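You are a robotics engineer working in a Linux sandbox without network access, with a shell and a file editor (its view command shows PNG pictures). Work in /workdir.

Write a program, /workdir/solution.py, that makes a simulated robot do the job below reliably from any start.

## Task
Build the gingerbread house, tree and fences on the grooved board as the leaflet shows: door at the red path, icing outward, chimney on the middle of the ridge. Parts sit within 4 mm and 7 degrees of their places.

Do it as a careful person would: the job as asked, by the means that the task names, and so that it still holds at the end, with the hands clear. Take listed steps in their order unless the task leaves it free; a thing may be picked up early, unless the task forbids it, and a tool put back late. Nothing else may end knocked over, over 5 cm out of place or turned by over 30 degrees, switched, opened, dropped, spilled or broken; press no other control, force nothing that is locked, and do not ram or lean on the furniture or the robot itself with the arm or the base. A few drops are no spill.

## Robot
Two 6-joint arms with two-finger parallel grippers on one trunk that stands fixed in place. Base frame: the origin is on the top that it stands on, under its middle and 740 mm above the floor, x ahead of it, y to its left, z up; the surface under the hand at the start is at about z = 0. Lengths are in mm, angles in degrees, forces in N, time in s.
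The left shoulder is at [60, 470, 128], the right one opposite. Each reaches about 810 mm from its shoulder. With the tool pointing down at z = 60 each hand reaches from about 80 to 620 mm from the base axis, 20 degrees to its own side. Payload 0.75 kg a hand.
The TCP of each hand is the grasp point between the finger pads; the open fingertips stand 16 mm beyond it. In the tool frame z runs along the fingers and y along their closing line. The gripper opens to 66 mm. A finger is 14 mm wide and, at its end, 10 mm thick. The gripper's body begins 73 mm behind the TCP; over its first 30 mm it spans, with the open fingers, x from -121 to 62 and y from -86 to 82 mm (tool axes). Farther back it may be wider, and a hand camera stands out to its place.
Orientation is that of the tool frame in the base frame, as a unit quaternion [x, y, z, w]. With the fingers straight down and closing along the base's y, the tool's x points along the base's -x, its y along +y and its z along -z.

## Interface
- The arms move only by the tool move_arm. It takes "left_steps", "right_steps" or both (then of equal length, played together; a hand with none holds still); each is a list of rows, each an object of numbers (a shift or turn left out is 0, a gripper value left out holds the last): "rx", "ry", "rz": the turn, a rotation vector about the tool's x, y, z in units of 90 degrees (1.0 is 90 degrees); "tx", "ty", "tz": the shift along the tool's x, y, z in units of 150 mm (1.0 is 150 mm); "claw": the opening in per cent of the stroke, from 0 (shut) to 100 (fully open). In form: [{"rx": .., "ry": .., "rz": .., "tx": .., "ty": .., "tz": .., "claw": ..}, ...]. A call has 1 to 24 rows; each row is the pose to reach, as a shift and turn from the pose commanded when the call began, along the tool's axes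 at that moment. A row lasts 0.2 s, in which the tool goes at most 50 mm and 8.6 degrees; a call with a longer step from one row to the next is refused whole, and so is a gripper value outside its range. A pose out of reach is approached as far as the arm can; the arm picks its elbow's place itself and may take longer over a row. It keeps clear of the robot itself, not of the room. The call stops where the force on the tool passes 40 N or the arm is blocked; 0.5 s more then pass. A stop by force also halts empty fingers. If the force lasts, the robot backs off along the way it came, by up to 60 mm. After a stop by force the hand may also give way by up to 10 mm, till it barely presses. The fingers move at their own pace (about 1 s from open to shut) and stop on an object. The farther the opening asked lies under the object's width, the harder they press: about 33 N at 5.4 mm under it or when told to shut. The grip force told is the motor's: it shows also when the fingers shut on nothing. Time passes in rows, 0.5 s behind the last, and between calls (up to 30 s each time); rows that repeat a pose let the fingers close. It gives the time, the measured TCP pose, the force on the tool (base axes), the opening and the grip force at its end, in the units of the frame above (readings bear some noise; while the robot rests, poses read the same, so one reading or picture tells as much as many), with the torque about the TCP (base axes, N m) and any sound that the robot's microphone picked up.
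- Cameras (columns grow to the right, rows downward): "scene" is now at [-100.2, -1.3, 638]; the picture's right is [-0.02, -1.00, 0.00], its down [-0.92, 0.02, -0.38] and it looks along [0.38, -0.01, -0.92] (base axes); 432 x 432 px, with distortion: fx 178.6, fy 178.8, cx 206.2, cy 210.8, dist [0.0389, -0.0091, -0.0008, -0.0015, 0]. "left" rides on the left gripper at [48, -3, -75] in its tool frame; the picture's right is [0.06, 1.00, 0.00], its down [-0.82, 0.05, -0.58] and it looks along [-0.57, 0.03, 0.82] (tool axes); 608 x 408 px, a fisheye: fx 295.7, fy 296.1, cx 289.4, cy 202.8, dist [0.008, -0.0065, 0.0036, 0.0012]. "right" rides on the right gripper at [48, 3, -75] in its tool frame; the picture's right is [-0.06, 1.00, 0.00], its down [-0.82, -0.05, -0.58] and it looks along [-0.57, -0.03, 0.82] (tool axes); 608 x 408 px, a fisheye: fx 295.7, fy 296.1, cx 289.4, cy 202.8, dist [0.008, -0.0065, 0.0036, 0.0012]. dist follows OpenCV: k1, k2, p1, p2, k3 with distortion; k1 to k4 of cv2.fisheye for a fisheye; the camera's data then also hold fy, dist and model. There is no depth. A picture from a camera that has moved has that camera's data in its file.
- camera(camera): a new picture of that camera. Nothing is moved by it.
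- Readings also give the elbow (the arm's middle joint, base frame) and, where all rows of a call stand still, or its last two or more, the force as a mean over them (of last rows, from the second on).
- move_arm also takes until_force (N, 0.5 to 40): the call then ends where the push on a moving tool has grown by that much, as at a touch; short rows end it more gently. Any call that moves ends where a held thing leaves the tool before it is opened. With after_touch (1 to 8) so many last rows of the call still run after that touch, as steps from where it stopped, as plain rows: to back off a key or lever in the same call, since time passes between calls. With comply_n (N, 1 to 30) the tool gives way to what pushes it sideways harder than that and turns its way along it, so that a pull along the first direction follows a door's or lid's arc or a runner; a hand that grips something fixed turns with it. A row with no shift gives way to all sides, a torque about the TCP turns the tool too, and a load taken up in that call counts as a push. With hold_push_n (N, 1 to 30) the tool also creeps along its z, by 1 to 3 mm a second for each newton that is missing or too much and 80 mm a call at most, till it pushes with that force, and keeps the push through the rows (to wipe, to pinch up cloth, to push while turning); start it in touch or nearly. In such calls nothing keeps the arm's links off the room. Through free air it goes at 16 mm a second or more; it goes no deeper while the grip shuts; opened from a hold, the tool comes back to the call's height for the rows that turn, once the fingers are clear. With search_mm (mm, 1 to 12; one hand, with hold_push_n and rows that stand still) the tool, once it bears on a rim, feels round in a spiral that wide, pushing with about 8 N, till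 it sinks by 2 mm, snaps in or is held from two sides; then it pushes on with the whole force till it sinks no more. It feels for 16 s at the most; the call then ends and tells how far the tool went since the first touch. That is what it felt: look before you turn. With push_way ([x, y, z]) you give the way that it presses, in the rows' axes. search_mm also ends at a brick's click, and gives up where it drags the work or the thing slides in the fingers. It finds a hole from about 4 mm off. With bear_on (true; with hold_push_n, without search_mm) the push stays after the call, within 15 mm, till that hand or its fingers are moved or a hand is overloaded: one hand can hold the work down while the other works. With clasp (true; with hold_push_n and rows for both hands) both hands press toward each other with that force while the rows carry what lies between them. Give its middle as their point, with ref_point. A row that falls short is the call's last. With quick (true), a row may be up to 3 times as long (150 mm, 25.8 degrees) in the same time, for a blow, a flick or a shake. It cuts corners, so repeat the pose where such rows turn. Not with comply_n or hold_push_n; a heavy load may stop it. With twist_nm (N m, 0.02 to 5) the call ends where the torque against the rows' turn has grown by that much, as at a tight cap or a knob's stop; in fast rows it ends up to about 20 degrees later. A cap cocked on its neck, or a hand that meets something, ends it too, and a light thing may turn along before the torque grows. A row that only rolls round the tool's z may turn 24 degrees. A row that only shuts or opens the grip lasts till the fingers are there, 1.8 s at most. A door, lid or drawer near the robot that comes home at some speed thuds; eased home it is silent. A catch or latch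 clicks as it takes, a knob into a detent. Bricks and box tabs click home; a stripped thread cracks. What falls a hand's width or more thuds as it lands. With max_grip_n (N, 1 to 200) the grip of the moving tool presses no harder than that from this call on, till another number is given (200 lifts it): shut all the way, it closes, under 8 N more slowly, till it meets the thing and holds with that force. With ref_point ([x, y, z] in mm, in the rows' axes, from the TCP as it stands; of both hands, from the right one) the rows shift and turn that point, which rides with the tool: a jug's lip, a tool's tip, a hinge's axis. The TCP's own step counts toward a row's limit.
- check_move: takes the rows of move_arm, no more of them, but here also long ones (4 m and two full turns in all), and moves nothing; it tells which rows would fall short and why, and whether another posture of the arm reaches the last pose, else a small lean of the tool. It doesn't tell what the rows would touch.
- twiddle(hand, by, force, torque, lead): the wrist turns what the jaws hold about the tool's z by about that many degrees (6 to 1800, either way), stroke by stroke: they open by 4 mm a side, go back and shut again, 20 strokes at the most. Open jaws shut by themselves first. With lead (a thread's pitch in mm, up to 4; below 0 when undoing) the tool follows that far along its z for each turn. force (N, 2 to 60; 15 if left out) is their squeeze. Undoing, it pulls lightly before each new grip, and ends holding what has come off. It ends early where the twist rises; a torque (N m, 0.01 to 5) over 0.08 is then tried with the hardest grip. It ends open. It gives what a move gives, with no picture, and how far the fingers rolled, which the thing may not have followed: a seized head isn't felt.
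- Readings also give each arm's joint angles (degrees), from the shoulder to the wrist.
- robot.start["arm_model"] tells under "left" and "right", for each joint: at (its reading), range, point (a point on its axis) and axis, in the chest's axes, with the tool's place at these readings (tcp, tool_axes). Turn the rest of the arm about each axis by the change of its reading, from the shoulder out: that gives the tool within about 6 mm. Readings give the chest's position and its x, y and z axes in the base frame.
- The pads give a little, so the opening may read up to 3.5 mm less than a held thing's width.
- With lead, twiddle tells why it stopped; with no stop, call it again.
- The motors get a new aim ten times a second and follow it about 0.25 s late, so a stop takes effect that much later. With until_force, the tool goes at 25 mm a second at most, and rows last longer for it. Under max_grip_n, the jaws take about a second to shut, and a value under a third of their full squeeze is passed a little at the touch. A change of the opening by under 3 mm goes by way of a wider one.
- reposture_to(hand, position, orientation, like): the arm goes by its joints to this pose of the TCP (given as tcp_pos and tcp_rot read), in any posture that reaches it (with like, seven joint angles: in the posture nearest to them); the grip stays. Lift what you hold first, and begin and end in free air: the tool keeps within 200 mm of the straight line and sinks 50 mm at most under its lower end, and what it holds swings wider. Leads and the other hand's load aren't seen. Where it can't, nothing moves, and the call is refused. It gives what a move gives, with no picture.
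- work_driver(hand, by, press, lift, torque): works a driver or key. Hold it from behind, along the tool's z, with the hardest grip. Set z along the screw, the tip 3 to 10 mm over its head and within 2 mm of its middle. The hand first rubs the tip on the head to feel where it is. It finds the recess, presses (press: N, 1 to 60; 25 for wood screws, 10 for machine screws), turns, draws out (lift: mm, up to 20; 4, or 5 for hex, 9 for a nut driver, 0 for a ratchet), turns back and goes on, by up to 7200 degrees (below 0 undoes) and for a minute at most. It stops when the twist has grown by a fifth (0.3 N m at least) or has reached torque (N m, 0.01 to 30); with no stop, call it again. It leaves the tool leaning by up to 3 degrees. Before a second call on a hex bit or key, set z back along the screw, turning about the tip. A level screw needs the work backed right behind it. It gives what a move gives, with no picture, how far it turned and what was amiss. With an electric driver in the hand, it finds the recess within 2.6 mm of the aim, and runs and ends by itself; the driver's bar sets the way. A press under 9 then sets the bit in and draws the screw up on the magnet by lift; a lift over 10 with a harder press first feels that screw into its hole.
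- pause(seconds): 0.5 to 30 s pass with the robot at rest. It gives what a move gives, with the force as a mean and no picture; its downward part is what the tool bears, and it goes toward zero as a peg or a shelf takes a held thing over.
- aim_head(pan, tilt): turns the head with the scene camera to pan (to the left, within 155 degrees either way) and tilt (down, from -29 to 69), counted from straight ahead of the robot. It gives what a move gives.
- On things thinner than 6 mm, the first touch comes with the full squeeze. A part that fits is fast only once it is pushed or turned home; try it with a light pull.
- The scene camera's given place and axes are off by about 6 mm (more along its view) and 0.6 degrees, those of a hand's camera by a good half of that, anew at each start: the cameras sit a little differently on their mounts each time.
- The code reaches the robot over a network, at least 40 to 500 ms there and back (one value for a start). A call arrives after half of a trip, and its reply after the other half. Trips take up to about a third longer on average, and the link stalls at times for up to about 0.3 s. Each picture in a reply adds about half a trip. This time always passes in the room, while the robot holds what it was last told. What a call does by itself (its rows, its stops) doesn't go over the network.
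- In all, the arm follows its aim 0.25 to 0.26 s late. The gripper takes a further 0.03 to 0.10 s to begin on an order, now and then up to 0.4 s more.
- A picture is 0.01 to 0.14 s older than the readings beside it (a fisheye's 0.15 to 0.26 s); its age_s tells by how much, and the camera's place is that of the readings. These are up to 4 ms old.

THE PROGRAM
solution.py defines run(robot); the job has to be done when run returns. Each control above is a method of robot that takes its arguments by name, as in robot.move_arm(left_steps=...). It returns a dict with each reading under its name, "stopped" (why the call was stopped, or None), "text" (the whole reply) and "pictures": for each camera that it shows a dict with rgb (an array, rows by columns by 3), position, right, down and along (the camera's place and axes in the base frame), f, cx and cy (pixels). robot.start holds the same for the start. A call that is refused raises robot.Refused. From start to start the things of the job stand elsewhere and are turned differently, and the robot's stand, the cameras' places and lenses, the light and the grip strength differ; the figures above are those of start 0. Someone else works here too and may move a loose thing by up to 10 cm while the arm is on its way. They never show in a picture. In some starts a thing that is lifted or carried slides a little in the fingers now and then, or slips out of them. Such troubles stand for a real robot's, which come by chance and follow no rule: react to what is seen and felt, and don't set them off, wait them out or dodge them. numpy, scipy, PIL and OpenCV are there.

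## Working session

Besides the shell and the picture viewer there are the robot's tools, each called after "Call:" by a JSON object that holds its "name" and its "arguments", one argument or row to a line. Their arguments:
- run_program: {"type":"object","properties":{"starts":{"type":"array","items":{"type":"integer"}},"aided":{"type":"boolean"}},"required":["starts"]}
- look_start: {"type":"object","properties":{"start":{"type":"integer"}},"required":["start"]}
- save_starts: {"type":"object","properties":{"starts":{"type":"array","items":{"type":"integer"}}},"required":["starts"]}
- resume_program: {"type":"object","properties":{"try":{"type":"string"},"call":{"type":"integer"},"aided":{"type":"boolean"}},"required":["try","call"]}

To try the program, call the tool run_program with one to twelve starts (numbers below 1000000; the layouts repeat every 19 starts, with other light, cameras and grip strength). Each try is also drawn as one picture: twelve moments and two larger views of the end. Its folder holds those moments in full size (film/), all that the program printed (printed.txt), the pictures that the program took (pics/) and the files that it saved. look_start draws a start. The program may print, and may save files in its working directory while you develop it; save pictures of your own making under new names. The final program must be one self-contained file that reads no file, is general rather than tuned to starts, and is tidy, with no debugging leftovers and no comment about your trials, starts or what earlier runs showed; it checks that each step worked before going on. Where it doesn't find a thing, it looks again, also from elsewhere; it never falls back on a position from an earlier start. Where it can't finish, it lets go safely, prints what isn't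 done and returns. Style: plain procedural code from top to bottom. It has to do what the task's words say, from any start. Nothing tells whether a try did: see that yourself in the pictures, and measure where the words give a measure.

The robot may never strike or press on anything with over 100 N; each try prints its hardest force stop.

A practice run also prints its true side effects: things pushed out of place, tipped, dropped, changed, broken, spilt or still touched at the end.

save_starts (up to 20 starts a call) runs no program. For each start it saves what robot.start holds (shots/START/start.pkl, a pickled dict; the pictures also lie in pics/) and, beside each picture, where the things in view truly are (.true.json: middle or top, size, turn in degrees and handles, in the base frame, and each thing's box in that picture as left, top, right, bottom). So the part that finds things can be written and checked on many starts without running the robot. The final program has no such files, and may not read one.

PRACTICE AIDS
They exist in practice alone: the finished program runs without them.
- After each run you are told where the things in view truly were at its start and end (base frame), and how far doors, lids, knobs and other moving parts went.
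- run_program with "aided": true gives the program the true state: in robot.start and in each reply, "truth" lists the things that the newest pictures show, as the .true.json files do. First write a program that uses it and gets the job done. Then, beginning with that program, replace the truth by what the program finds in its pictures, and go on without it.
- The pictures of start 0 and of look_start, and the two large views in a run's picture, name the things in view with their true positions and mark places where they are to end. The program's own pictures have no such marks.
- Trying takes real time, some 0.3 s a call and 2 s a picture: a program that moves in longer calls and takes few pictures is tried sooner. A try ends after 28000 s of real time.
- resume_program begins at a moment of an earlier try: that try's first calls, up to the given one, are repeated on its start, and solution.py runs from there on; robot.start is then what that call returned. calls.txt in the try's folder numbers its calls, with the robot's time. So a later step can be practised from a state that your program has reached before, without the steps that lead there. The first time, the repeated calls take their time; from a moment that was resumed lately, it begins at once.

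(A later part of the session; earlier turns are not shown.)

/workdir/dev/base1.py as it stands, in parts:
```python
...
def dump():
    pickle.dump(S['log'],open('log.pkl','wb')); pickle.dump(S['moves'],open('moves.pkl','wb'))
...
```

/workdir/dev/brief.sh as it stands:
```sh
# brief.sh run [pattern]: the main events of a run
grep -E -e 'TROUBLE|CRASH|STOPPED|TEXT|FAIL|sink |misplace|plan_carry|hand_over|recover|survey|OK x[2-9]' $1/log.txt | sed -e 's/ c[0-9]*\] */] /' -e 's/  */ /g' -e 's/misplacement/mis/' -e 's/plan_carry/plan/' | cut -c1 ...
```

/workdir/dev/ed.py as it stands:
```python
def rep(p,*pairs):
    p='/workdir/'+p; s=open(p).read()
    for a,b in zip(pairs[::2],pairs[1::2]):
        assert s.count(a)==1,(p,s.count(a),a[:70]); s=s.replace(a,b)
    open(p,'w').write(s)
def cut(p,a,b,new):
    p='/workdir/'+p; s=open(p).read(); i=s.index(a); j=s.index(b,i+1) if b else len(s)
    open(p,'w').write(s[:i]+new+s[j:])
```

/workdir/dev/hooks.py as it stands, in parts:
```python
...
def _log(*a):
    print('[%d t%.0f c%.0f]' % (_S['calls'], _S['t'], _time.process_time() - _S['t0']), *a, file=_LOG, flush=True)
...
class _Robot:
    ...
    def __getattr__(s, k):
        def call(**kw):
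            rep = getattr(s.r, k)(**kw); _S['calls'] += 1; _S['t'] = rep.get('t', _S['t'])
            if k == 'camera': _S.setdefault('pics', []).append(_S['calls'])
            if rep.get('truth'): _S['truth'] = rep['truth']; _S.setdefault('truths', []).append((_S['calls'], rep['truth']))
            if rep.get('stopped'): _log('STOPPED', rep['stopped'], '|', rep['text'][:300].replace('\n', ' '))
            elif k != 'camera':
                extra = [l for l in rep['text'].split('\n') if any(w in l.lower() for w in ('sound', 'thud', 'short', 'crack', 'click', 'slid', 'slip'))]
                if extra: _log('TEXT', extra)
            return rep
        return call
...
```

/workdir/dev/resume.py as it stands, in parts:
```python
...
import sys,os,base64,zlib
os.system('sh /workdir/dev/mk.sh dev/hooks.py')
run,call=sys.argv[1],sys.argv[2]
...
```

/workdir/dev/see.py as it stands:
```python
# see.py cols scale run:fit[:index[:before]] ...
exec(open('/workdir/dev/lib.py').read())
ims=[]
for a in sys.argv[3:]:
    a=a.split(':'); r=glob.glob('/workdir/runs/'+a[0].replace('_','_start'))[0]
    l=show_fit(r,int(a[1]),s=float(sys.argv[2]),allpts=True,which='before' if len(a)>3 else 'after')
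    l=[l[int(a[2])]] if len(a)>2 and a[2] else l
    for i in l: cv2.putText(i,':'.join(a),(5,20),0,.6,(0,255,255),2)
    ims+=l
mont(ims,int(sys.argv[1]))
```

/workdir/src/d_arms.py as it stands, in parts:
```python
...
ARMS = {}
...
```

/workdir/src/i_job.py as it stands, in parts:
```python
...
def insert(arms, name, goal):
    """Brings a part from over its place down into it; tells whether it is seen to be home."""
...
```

Call:
{"name": "run_program", "arguments": {
  "starts": [9,2,13,20,8,22],
  "aided": true
}}

```text
start 9: the program ran to its end; ended at 809 s after 330 calls; force stops 0; side effects: none; picture: runs/015_start9/film.png
truly, at the start (base frame, mm): grooved white board middle [232.0, -8.0, 10.0], turned -71.0 degrees; gingerbread gable with the door middle [295.0, 291.0, 76.0], turned -86.0 degrees; gingerbread gable with the window middle [351.0, 294.0, 76.0], turned -86.0 degrees; gingerbread side wall middle [183.0, 283.0, 34.0], turned -86.0 degrees; gingerbread roof panel middle [287.0, -262.0, 53.0], turned -90.0 degrees; gingerbread fence middle [186.0, -240.0, 31.0], turned -90.0 degrees; gingerbread side wall middle [239.0, 287.0, 34.0], turned -86.0 degrees; gingerbread roof panel middle [349.0, -262.0, 53.0], turned -90.0 degrees; gingerbread fence middle [186.0, -340.0, 31.0], turned -90.0 degrees; lower half of the tree middle [236.0, -240.0, 41.0], turned -90.0 degrees; upper half of the tree middle [236.0, -340.0, 53.0], turned -90.0 degrees; gingerbread chimney middle [393.0, -426.0, 27.0], turned 76.0 degrees; wall rack middle [267.0, 289.0, 9.0], turned -86.0 degrees; green staff t-shirt middle [507.0, 143.0, 44.0]; roof rack middle [270.0, -290.0, 9.0], turned -90.0 degrees; gingerbread house leaflet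 middle [549.0, -302.0, 133.0], turned -92.0 degrees
truly, at the end (base frame, mm): grooved white board middle [232.0, -8.0, 10.0], turned -71.0 degrees; gingerbread gable with the door middle [200.0, 23.0, 76.0], turned -71.0 degrees; gingerbread gable with the window middle [285.0, 52.0, 76.0], turned 109.0 degrees; gingerbread side wall middle [257.0, -3.0, 48.0], turned 19.0 degrees; gingerbread roof panel middle [282.0, -262.0, 52.0], turned -90.0 degrees; gingerbread fence middle [186.0, -240.0, 31.0], turned -90.0 degrees; gingerbread side wall middle [229.0, 77.0, 48.0], turned -161.0 degrees; gingerbread roof panel middle [349.0, -262.0, 53.0], turned -90.0 degrees; gingerbread fence middle [186.0, -340.0, 31.0], turned -90.0 degrees; lower half of the tree middle [236.0, -240.0, 41.0], turned -90.0 degrees; upper half of the tree middle [236.0, -340.0, 53.0], turned -90.0 degrees; gingerbread chimney middle [393.0, -426.0, 27.0], turned 76.0 degrees; roof rack middle [270.0, -290.0, 9.0], turned -90.0 degrees; gingerbread house leaflet middle [549.0, -302.0, 133.0], turned -92.0 degrees; wall rack middle [264.0, 289.0, 9.0], turned -86.0 degrees; green staff t-shirt middle [507.0, 143.0, 44.0]
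CRASH Trouble("the pictures don't show the first roof where it should be")

start 2: the program ran to its end; ended at 1117 s after 521 calls; force stops 0; side effects: none; picture: runs/015_start2/film.png
truly, at the start (base frame, mm): grooved white board middle [305.0, -3.0, 10.0], turned 32.0 degrees; gingerbread gable with the door middle [388.0, 277.0, 76.0], turned -81.0 degrees; gingerbread gable with the window middle [443.0, 286.0, 76.0], turned -81.0 degrees; gingerbread side wall middle [277.0, 259.0, 34.0], turned -81.0 degrees; gingerbread roof panel middle [387.0, -262.0, 53.0], turned -90.0 degrees; gingerbread fence middle [286.0, -240.0, 31.0], turned -90.0 degrees; gingerbread side wall middle [333.0, 268.0, 34.0], turned -81.0 degrees; gingerbread roof panel middle [449.0, -262.0, 53.0], turned -90.0 degrees; gingerbread fence middle [286.0, -340.0, 31.0], turned -90.0 degrees; lower half of the tree middle [336.0, -240.0, 41.0], turned -90.0 degrees; upper half of the tree middle [336.0, -340.0, 53.0], turned -90.0 degrees; gingerbread chimney middle [480.0, -434.0, 27.0], turned 137.0 degrees; wall rack middle [360.0, 272.0, 9.0], turned -81.0 degrees; roof rack middle [370.0, -290.0, 9.0], turned -90.0 degrees; gingerbread house leaflet middle [638.0, -260.0, 133.0], turned -93.0 degrees; green staff t-shirt middle [607.0, 143.0, 44.0]
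truly, at the end (base frame, mm): grooved white board middle [305.0, -3.0, 10.0], turned 32.0 degrees; gingerbread gable with the door middle [282.0, -41.0, 76.0], turned 32.0 degrees; gingerbread gable with the window middle [234.0, 35.0, 76.0], turned -148.0 degrees; gingerbread side wall middle [293.0, 19.0, 48.0], turned 122.0 degrees; gingerbread roof panel middle [222.0, -23.0, 114.0], turned -58.0 degrees; gingerbread fence middle [261.0, -120.0, 31.0], turned 32.0 degrees; gingerbread side wall middle [223.0, -25.0, 48.0], turned -58.0 degrees; gingerbread roof panel middle [292.0, 20.0, 114.0], turned 122.0 degrees; gingerbread fence middle [363.0, -56.0, 31.0], turned 33.0 degrees; lower half of the tree middle [366.0, 77.0, 41.0], turned 33.0 degrees; upper half of the tree middle [366.0, 77.0, 63.0], turned 123.0 degrees; gingerbread chimney middle [257.0, -1.0, 162.0], turned 32.0 degrees; roof rack middle [371.0, -290.0, 9.0], turned -90.0 degrees; wall rack middle [360.0, 272.0, 9.0], turned -80.0 degrees; gingerbread house leaflet middle [638.0, -260.0, 133.0], turned -93.0 degrees

start 13: the program ran to its end; ended at 750 s after 304 calls; force stops 0; side effects: house roof is still touched; picture: runs/015_start13/film.png
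truly, at the start (base frame, mm): grooved white board middle [253.0, -26.0, 10.0], turned -18.0 degrees; gingerbread gable with the door middle [345.0, 251.0, 76.0], turned -80.0 degrees; gingerbread gable with the window middle [400.0, 261.0, 76.0], turned -80.0 degrees; gingerbread side wall middle [234.0, 230.0, 34.0], turned -80.0 degrees; gingerbread roof panel middle [343.0, -278.0, 53.0], turned -93.0 degrees; gingerbread fence middle [244.0, -251.0, 31.0], turned -93.0 degrees; gingerbread side wall middle [290.0, 241.0, 34.0], turned -80.0 degrees; gingerbread roof panel middle [405.0, -282.0, 53.0], turned -93.0 degrees; gingerbread fence middle [238.0, -350.0, 31.0], turned -93.0 degrees; lower half of the tree middle [294.0, -254.0, 41.0], turned -93.0 degrees; upper half of the tree middle [288.0, -353.0, 53.0], turned -93.0 degrees; gingerbread chimney middle [458.0, -438.0, 19.0], turned 138.0 degrees; wall rack middle [317.0, 246.0, 9.0], turned -80.0 degrees; roof rack middle [325.0, -305.0, 9.0], turned -93.0 degrees; green staff t-shirt middle [557.0, 143.0, 44.0]; gingerbread house leaflet middle [585.0, -275.0, 133.0], turned -87.0 degrees
truly, at the end (base frame, mm): grooved white board middle [253.0, -27.0, 10.0], turned -18.0 degrees; gingerbread gable with the door middle [210.0, -32.0, 76.0], turned -18.0 degrees; gingerbread gable with the window middle [238.0, 54.0, 76.0], turned 162.0 degrees; gingerbread side wall middle [264.0, -3.0, 48.0], turned 72.0 degrees; gingerbread roof panel middle [183.0, 21.0, 229.0], turned -96.0 degrees; gingerbread fence middle [244.0, -251.0, 31.0], turned -93.0 degrees; gingerbread side wall middle [184.0, 23.0, 48.0], turned -108.0 degrees; gingerbread roof panel middle [405.0, -282.0, 53.0], turned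 -93.0 degrees; gingerbread fence middle [238.0, -350.0, 31.0], turned -93.0 degrees; lower half of the tree middle [294.0, -254.0, 41.0], turned -93.0 degrees; upper half of the tree middle [288.0, -353.0, 53.0], turned -93.0 degrees; gingerbread chimney middle [458.0, -438.0, 19.0], turned 138.0 degrees; wall rack middle [316.0, 246.0, 9.0], turned -79.0 degrees; roof rack middle [325.0, -305.0, 9.0], turned -93.0 degrees; green staff t-shirt middle [557.0, 143.0, 44.0]
CRASH Refused('row 1 steps farther than a row can; nothing moved')

start 20: the program ran to its end; ended at 1136 s after 354 calls; force stops 0; side effects: house wall is still touched; picture: runs/015_start20/film.png
truly, at the start (base frame, mm): grooved white board middle [282.0, -43.0, 10.0], turned -170.0 degrees; gingerbread gable with the door middle [334.0, 230.0, 76.0], turned -94.0 degrees; gingerbread gable with the window middle [390.0, 226.0, 76.0], turned -94.0 degrees; gingerbread side wall middle [223.0, 238.0, 34.0], turned -94.0 degrees; gingerbread roof panel middle [344.0, -299.0, 53.0], turned -84.0 degrees; gingerbread fence middle [241.0, -289.0, 31.0], turned -84.0 degrees; gingerbread side wall middle [279.0, 234.0, 34.0], turned -94.0 degrees; gingerbread roof panel middle [406.0, -293.0, 53.0], turned -84.0 degrees; gingerbread fence middle [252.0, -388.0, 31.0], turned -84.0 degrees; lower half of the tree middle [291.0, -283.0, 41.0], turned -84.0 degrees; upper half of the tree middle [302.0, -383.0, 53.0], turned -84.0 degrees; gingerbread chimney middle [405.0, -470.0, 19.0], turned 60.0 degrees; wall rack middle [306.0, 232.0, 9.0], turned -94.0 degrees; roof rack middle [330.0, -329.0, 9.0], turned -84.0 degrees; green staff t-shirt middle [557.0, 93.0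, 44.0]; gingerbread house leaflet middle [591.0, -312.0, 133.0], turned -92.0 degrees
truly, at the end (base frame, mm): grooved white board middle [282.0, -43.0, 10.0], turned -170.0 degrees; gingerbread gable with the door middle [318.0, -16.0, 76.0], turned -170.0 degrees; gingerbread gable with the window middle [333.0, -105.0, 76.0], turned 10.0 degrees; gingerbread side wall middle [313.0, 92.0, 262.0], turned 0.0 degrees; gingerbread roof panel middle [344.0, -299.0, 53.0], turned -84.0 degrees; gingerbread fence middle [241.0, -289.0, 31.0], turned -84.0 degrees; gingerbread side wall middle [367.0, -53.0, 48.0], turned 100.0 degrees; gingerbread roof panel middle [406.0, -293.0, 53.0], turned -84.0 degrees; gingerbread fence middle [252.0, -388.0, 31.0], turned -84.0 degrees; lower half of the tree middle [291.0, -283.0, 41.0], turned -84.0 degrees; upper half of the tree middle [302.0, -383.0, 53.0], turned -84.0 degrees; gingerbread chimney middle [405.0, -470.0, 19.0], turned 60.0 degrees; wall rack middle [307.0, 232.0, 9.0], turned -94.0 degrees; green staff t-shirt middle [557.0, 93.0, 44.0]
CRASH Refused('row 8 steps farther than a row can; nothing moved')

start 8: the program ran to its end; ended at 600 s after 255 calls; force stops 0; side effects: house roof is still touched; picture: runs/015_start8/film.png
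truly, at the start (base frame, mm): grooved white board middle [224.0, 16.0, 10.0], turned -14.0 degrees; gingerbread gable with the door middle [294.0, 256.0, 76.0], turned -86.0 degrees; gingerbread gable with the window middle [350.0, 260.0, 76.0], turned -86.0 degrees; gingerbread side wall middle [182.0, 249.0, 34.0], turned -86.0 degrees; gingerbread roof panel middle [288.0, -247.0, 53.0], turned -88.0 degrees; gingerbread fence middle [186.0, -228.0, 31.0], turned -88.0 degrees; gingerbread side wall middle [238.0, 253.0, 34.0], turned -86.0 degrees; gingerbread roof panel middle [350.0, -246.0, 53.0], turned -88.0 degrees; gingerbread fence middle [189.0, -328.0, 31.0], turned -88.0 degrees; lower half of the tree middle [236.0, -227.0, 41.0], turned -88.0 degrees; upper half of the tree middle [239.0, -327.0, 53.0], turned -88.0 degrees; gingerbread chimney middle [315.0, -425.0, 12.0], turned 25.0 degrees; wall rack middle [266.0, 254.0, 9.0], turned -86.0 degrees; green staff t-shirt middle [507.0, 143.0, 44.0]; roof rack middle [271.0, -276.0, 9.0], turned -88.0 degrees; gingerbread house leaflet middle [522.0, -272.0, 133.0], turned -83.0 degrees
truly, at the end (base frame, mm): grooved white board middle [224.0, 16.0, 10.0], turned -14.0 degrees; gingerbread gable with the door middle [181.0, 6.0, 76.0], turned -14.0 degrees; gingerbread gable with the window middle [203.0, 93.0, 76.0], turned 166.0 degrees; gingerbread side wall middle [233.0, 39.0, 48.0], turned 76.0 degrees; gingerbread roof panel middle [247.0, -21.0, 259.0], turned 120.0 degrees; gingerbread fence middle [186.0, -228.0, 31.0], turned -88.0 degrees; gingerbread side wall middle [151.0, 59.0, 48.0], turned -104.0 degrees; gingerbread roof panel middle [350.0, -246.0, 53.0], turned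 -88.0 degrees; gingerbread fence middle [189.0, -328.0, 31.0], turned -88.0 degrees; lower half of the tree middle [236.0, -227.0, 41.0], turned -88.0 degrees; upper half of the tree middle [239.0, -327.0, 53.0], turned -88.0 degrees; gingerbread chimney middle [315.0, -425.0, 12.0], turned 25.0 degrees; wall rack middle [264.0, 254.0, 9.0], turned -86.0 degrees; green staff t-shirt middle [507.0, 143.0, 44.0]; roof rack middle [271.0, -276.0, 9.0], turned -88.0 degrees; gingerbread house leaflet middle [522.0, -272.0, 133.0], turned -83.0 degrees
CRASH Refused('row 7 steps farther than a row can; nothing moved')

start 22: the program ran to its end; ended at 1255 s after 559 calls; force stops 0; side effects: house tree top is still touched; picture: runs/015_start22/film.png
truly, at the start (base frame, mm): grooved white board middle [295.0, -67.0, 10.0], turned -96.0 degrees; gingerbread gable with the door middle [343.0, 262.0, 76.0], turned -78.0 degrees; gingerbread gable with the window middle [398.0, 274.0, 76.0], turned -78.0 degrees; gingerbread side wall middle [233.0, 238.0, 34.0], turned -78.0 degrees; gingerbread roof panel middle [337.0, -312.0, 53.0], turned -90.0 degrees; gingerbread fence middle [236.0, -290.0, 31.0], turned -90.0 degrees; gingerbread side wall middle [288.0, 250.0, 34.0], turned -78.0 degrees; gingerbread roof panel middle [399.0, -312.0, 53.0], turned -90.0 degrees; gingerbread fence middle [236.0, -390.0, 31.0], turned -90.0 degrees; lower half of the tree middle [286.0, -290.0, 41.0], turned -90.0 degrees; upper half of the tree middle [286.0, -390.0, 53.0], turned -90.0 degrees; gingerbread chimney middle [366.0, -477.0, 27.0], turned -90.0 degrees; wall rack middle [315.0, 256.0, 9.0], turned -78.0 degrees; roof rack middle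 [320.0, -340.0, 9.0], turned -90.0 degrees; green staff t-shirt middle [557.0, 93.0, 44.0]; gingerbread house leaflet middle [582.0, -337.0, 133.0], turned -92.0 degrees
truly, at the end (base frame, mm): grooved white board middle [295.0, -67.0, 10.0], turned -96.0 degrees; gingerbread gable with the door middle [280.0, -24.0, 76.0], turned -96.0 degrees; gingerbread gable with the window middle [370.0, -34.0, 76.0], turned 84.0 degrees; gingerbread side wall middle [321.0, -71.0, 48.0], turned -6.0 degrees; gingerbread roof panel middle [329.0, 11.0, 114.0], turned 174.0 degrees; gingerbread fence middle [235.0, -290.0, 31.0], turned -90.0 degrees; gingerbread side wall middle [330.0, 12.0, 48.0], turned 174.0 degrees; gingerbread roof panel middle [320.0, -70.0, 114.0], turned -6.0 degrees; gingerbread fence middle [235.0, -390.0, 31.0], turned -90.0 degrees; lower half of the tree middle [319.0, -163.0, 41.0], turned -96.0 degrees; upper half of the tree middle [319.0, -163.0, 125.0], turned 174.0 degrees; gingerbread chimney middle [324.0, -29.0, 162.0], turned -96.0 degrees; roof rack middle [319.0, -340.0, 9.0], turned -90.0 degrees; gingerbread house leaflet middle [582.0, -337.0, 133.0], turned -92.0 degrees; green staff t-shirt middle [557.0, 93.0, 44.0]; wall rack middle [316.0, 256.0, 9.0], turned -78.0 degrees
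CRASH Trouble("the pictures don't show the upper tree where it should be")
```

```bash
cd /workdir; ls runs/015_start2/film; python3 -c "
import cv2
im=cv2.imread('runs/015_start2/film.png'); print(im.shape); cv2.imwrite('/tmp/m.png',im[im.shape[0]*55//100:])"; cat runs/015_start*/log.txt | grep 'sink ' | sed -e 's/^[^]]*\] *sink [a-z]* //' -e 's/first //; s/second //; s/door //; s/window //' | awk '{print $1, ($2=="tree"? $4:$3), $(NF-1), $NF}' | sort | uniq -c; for s in 9 20 22; do echo == $s; sh dev/brief.sh runs/015_start$s 190| grep -v -e 'sink' -e 'mis ' -e survey | tail -n 19; done
```

```text
00_0s.png
01_55s.png
02_93s.png
03_138s.png
04_183s.png
05_247s.png
06_346s.png
07_502s.png
08_695s.png
09_809s.png
10_952s.png
11_1117s.png
(1000, 1280, 3)
      2 chimney True rocks 0
      2 fence True rocks 0
      2 fence True rocks 1
      2 gable False rocks 2
     20 gable True rocks 0
      4 gable True rocks 1
      2 lower True rocks 0
      2 lower True rocks 1
      4 roof True rocks 0
      5 upper True rocks 0
      1 upper True rocks 2
      1 wall False rocks 2
     39 wall True rocks 0
      5 wall True rocks 1
== 9
[88 t295] plan window gable -> left cost 1.4 goal tcp [ -0. 0. 120.8] z [ 0. 0. -1.]
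[98 t319] plan window gable -> left cost 1.1 goal tcp [ 0.5 0. 121.3] z [-0. -0. -1.]
[128 t380] plan first wall -> left cost 1.4 goal tcp [-0. 0. 51.4] z [ 0. 0. -1.]
[137 t402] plan first wall -> left cost 1.1 goal tcp [ 0.7 0. 51.7] z [-0. -0. -1.]
[199 t494] plan second wall -> left cost 1.6 goal tcp [-0. 0. 51.4] z [ 0. 0. -1.]
[208 t514] plan second wall -> left cost 1.2 goal tcp [ 0.7 0. 51.7] z [-0. 0. -1.]
[250 t580] plan first roof -> right cost 10.4 relay tcp [-7.1 0. 93.4] z [ 0.7 0. -0.7]
[254 t603] TEXT ['right hand out of reach, approached as far as the arm can: row 5 (row 5: the arm would meet the other arm; short by 9.0 mm and 0.0 degrees)']
[274 t639] TROUBLE in pick right first roof : the fingers can't get at the first roof
[274 t639] recover first roof
[281 t653] TEXT ['right hand out of reach, approached as far as the arm can: row 3 (row 3: the arm would meet the other arm; short by 7.0 mm and 0.0 degrees)']
[282 t654] TEXT ['right hand out of reach, approached as far as the arm can: row 3 (row 3: the arm would meet the other arm; short by 3.0 mm and 0.0 degrees)']
[291 t693] plan first roof -> right cost 10.4 relay tcp [-7.1 0. 93.4] z [ 0.7 0. -0.7]
[315 t751] TROUBLE in pick right first roof : the fingers can't get at the first roof
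[315 t751] recover first roof
[325 t789] plan first roof -> right cost 10.4 relay tcp [-7.1 0. 93.4] z [ 0.7 0. -0.7]
[330 t808] fit#58 FAIL x5 r firo 0/58 rora 60/67 sero 49/58 lotr 0/0 uptr 40/62 fife 6/8 sefe 41/54 | roof rack spot[ 0.4 0.2 -0.6 -0.1 -0.1 -0.1]
[330 t808] TROUBLE in pick right first roof : the pictures don't show the first roof where it should be
[330 t808] CRASH Trouble("the pictures don't show the first roof where it should be") best_fit:1374 < best_fit:1817 < observe:1391 < grip:1529 < pick:1547 < carry_on:1702 < carry_on:1850 < r
== 20
[202 t624] recover first wall
[212 t674] plan first wall -> left cost 3.7 relay tcp [33.7 0. 5. ] z [-1. 0. 0.]
[212 t674] hand_over left first wall
[227 t724] plan first wall -> right cost 1.2 goal tcp [ 0.5 0. 50.8] z [-0. 0. -1.]
[271 t814] plan second wall -> left cost 3.6 goal tcp [20.7 0. 56.3] z [ 0.3 0. -0.9]
[279 t834] plan second wall -> left cost 1.8 goal tcp [21.3 0. 56.3] z [ 0.3 0. -0.9]
[280 t840] TEXT ['left hand out of reach, approached as far as the arm can: row 10 (row 10: the arm would meet the other arm; short by 12.0 mm and 1.0 degrees)']
[281 t841] TEXT ['left hand out of reach, approached as far as the arm can: row 3 (row 3: the arm would meet the other arm; short by 16.0 mm and 0.0 degrees)']
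[281 t841] TROUBLE in watch_place left second wall : there is no free way for the right arm
[281 t841] recover second wall
[289 t905] plan second wall -> left cost 1.5 goal tcp [21.3 0. 56.3] z [ 0.3 0. -0.9]
[330 t1048] TROUBLE in place left second wall : a pose is out of the left arm's reach
[330 t1048] recover second wall
[336 t1081] plan second wall -> left cost 2.6 relay tcp [22.9 -0.1 55.6] z [ 0.2 0. -1. ]
[336 t1081] hand_over left second wall
[348 t1122] plan second wall -> right cost 5.2 relay tcp [-25.9 0. 5.2] z [ 1. 0. -0.]
[348 t1122] hand_over right second wall
[353 t1135] TEXT ['left hand out of reach, approached as far as the arm can: row 2 (row 2: joint 5 at its end (1 is at the shoulder); short by 21.0 mm and 1.0 degrees)']
[353 t1135] CRASH Refused('row 8 steps farther than a row can; nothing moved') _answer:53 < call:67 < call:1790 < send:793 < follow:809 < glide:826 < travel:1041 < grip:1528 < hand_over:1565
== 22
[404 t916] plan chimney -> right cost 1.6 goal tcp [-0.3 0. 40. ] z [ 0.2 0. -1. ]
[414 t934] plan chimney -> right cost 1.1 goal tcp [ 0.1 0. 39.3] z [ 0.2 0. -1. ]
[436 t965] plan lower tree -> right cost 1.6 goal tcp [-0. 0. 43.1] z [ 0. 0. -1.]
[445 t986] plan lower tree -> right cost 1.1 goal tcp [-0.4 0. 42.5] z [-0. 0. -1.]
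[470 t1022] plan upper tree -> right cost 1.8 goal tcp [-0. 0. 78.8] z [ 0. 0. -1.]
[478 t1037] plan upper tree -> right cost 1.1 goal tcp [-0.1 0. 78.4] z [-0. 0. -1.]
[487 t1060] fit#91 OK x5 r+l uptr 80/97 bo 88/88 ch 90/39 doga 0/0 wiga 24/26 fiwa 0/0 sewa 30/30 firo 79/80 sero 24/24 lotr 56/64 | left[-0.6 -0.9 -1.9 -0.2 0.1 -0. ] board spot[ 1. 2.1 1.6
[523 t1119] fit#96 FAIL x5 l+r uptr 70/85 bo 91/92 ch 17/19 doga 0/0 wiga 4/4 fiwa 4/4 sewa 0/30 firo 56/60 sero 1/4 lotr 38/47 | upper tree[-0.4 0.2 0.1 -0.1 -0.7 -0.3] right[ 1.5 0.5 -2.2 
[523 t1119] TROUBLE in place right upper tree : the pictures don't show the upper tree where it should be
[523 t1119] recover upper tree
[528 t1154] plan upper tree -> right cost 2.0 goal tcp [-0. 0. 78.8] z [ 0. 0. -1.]
[532 t1161] fit#99 FAIL x5 r uptr 34/36 bo 33/33 ch 1/1 doga 0/0 wiga 0/0 fiwa 0/0 sewa 0/30 firo 4/4 sero 1/1 lotr 39/47 | upper tree[ 0.1 0.3 -0.3 -0.3 -0.4 -0.1] board spot[ 0.6 0.4 -0.3 
[532 t1161] TROUBLE in pick right upper tree : the pictures don't show the upper tree where it should be
[532 t1161] recover upper tree
[536 t1192] plan upper tree -> right cost 2.0 goal tcp [-0. 0. 78.8] z [ 0. 0. -1.]
[546 t1215] plan upper tree -> right cost 1.1 goal tcp [ 0.6 0. 78. ] z [ 0. 0. -1.]
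[559 t1255] fit#105 FAIL x13 r+l uptr 43/47 bo 56/56 ch 54/47 doga 18/27 wiga 33/34 fiwa 0/0 sewa 0/30 firo 65/69 sero 18/19 lotr 93/108 | left[ 1.1 -0.3 1.2 0.4 0.1 -0.1] board spot[-0.3 -1
[559 t1255] TROUBLE in place right upper tree : the pictures don't show the upper tree where it should be
[559 t1255] CRASH Trouble("the pictures don't show the upper tree where it should be") best_fit:1374 < best_fit:1817 < observe:1391 < enter:1638 < <genexpr>:1653 < <genexpr>:1653 < insert:16
```

View /tmp/m.png

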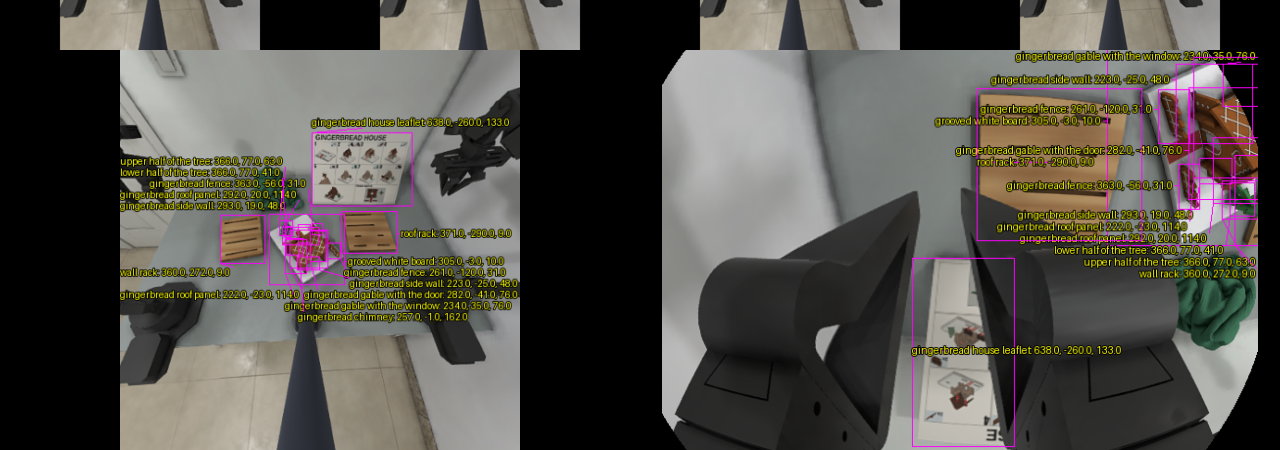

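```bash
cd /workdir && for s in 13 8; do echo == $s; sh dev/brief.sh runs/015_start$s 290| tail -n 3; done; echo; sh dev/brief.sh runs/015_start20 200 | grep -v -e sink -e 'mis ' | sed -n 5,22p; grep -c TEXT runs/015_start*/log.txt; python3 - <<'E'
import sys; sys.path.insert(0,'dev')
from ed import *
rep('dev/hooks.py',"if extra: _log('TEXT', extra)","""if extra:
                    _log('TEXT', extra); _pickle.dump(dict(kw=kw, rep={a: b for a, b in rep.items() if a != 'pictures'}, arms={h: {k: v for k, v in x.items() if k not in ('robot', 'lens')} for h, x in ARMS.items()}), open('text%04d.pkl' % _S['calls'], 'wb'))""")
E
python3 dev/see.py 3 1 015_22:96:0 015_22:99 015_9:58
```

```text
== 13
[301 t738] TEXT ['right hand out of reach, approached as far as the arm can: row 1 (row 1: joint 5 at its end (1 is at the shoulder); short by 28.0 mm and 5.0 degrees)']
[302 t738] plan first roof -> left cost 1.8 goal tcp [ -0. -24.4 47.5] z [-0. 1. -0.3]
[303 t743] CRASH Refused('row 1 steps farther than a row can; nothing moved') _answer:53 < call:67 < call:1790 < send:793 < follow:809 < glide:826 < travel:1041 < move_to_view:1398 < watch_place:1586 < place:1673 < carry_on:1704 < carry_on:1850 < run:1768 < run:1853
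== 8
[254 t599] TROUBLE in hand_over right first roof : the pictures don't show the first roof where it should be
[254 t599] recover first roof
[254 t599] CRASH Refused('row 7 steps farther than a row can; nothing moved') _answer:53 < call:67 < call:1790 < send:793 < follow:809 < slide:841 < retreat:1505 < recover:1737 < run:1773 < run:1853

[64 t256] plan door gable -> left cost 1.4 goal tcp [ 3.2 0. 115.4] z [-0.3 0. -0.9]
[92 t304] plan window gable -> left cost 3.9 relay tcp [-31.2 0. 68.8] z [ 0.9 0. -0.5]
[103 t342] plan window gable -> left cost 3.4 relay tcp [-32.1 0. 69.5] z [ 0.9 -0. -0.5]
[103 t342] hand_over left window gable
[117 t377] plan window gable -> right cost 1.1 goal tcp [ -0.2 -0. 120.7] z [ 0. 0. -1.]
[117 t377] TROUBLE in place right window gable : there is no free way for the right arm
[117 t377] recover window gable
[130 t432] plan window gable -> right cost 1.1 goal tcp [ -0.2 -0. 120.7] z [ 0. 0. -1.]
[164 t498] plan first wall -> left cost 3.0 relay tcp [ 8.9 0. 49.8] z [-0.3 0. -0.9]
[172 t526] plan first wall -> left cost 2.9 relay tcp [10. 0. 50.5] z [-0.3 0. -0.9]
[172 t526] hand_over left first wall
[188 t575] plan first wall -> right cost 3.0 relay tcp [-26. 0. 5.5] z [ 1. 0. -0.]
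[188 t575] hand_over right first wall
[202 t624] plan first wall -> left cost 3.7 relay tcp [33.7 0. 5. ] z [-1. 0. 0.]
[202 t624] hand_over left first wall
[202 t624] TROUBLE in hand_over left first wall : there is no free way for the left arm
[202 t624] recover first wall
[212 t674] plan first wall -> left cost 3.7 relay tcp [33.7 0. 5. ] z [-1. 0. 0.]
runs/015_start13/log.txt:3
runs/015_start2/log.txt:0
runs/015_start20/log.txt:3
runs/015_start22/log.txt:0
runs/015_start8/log.txt:3
runs/015_start9/log.txt:3
```

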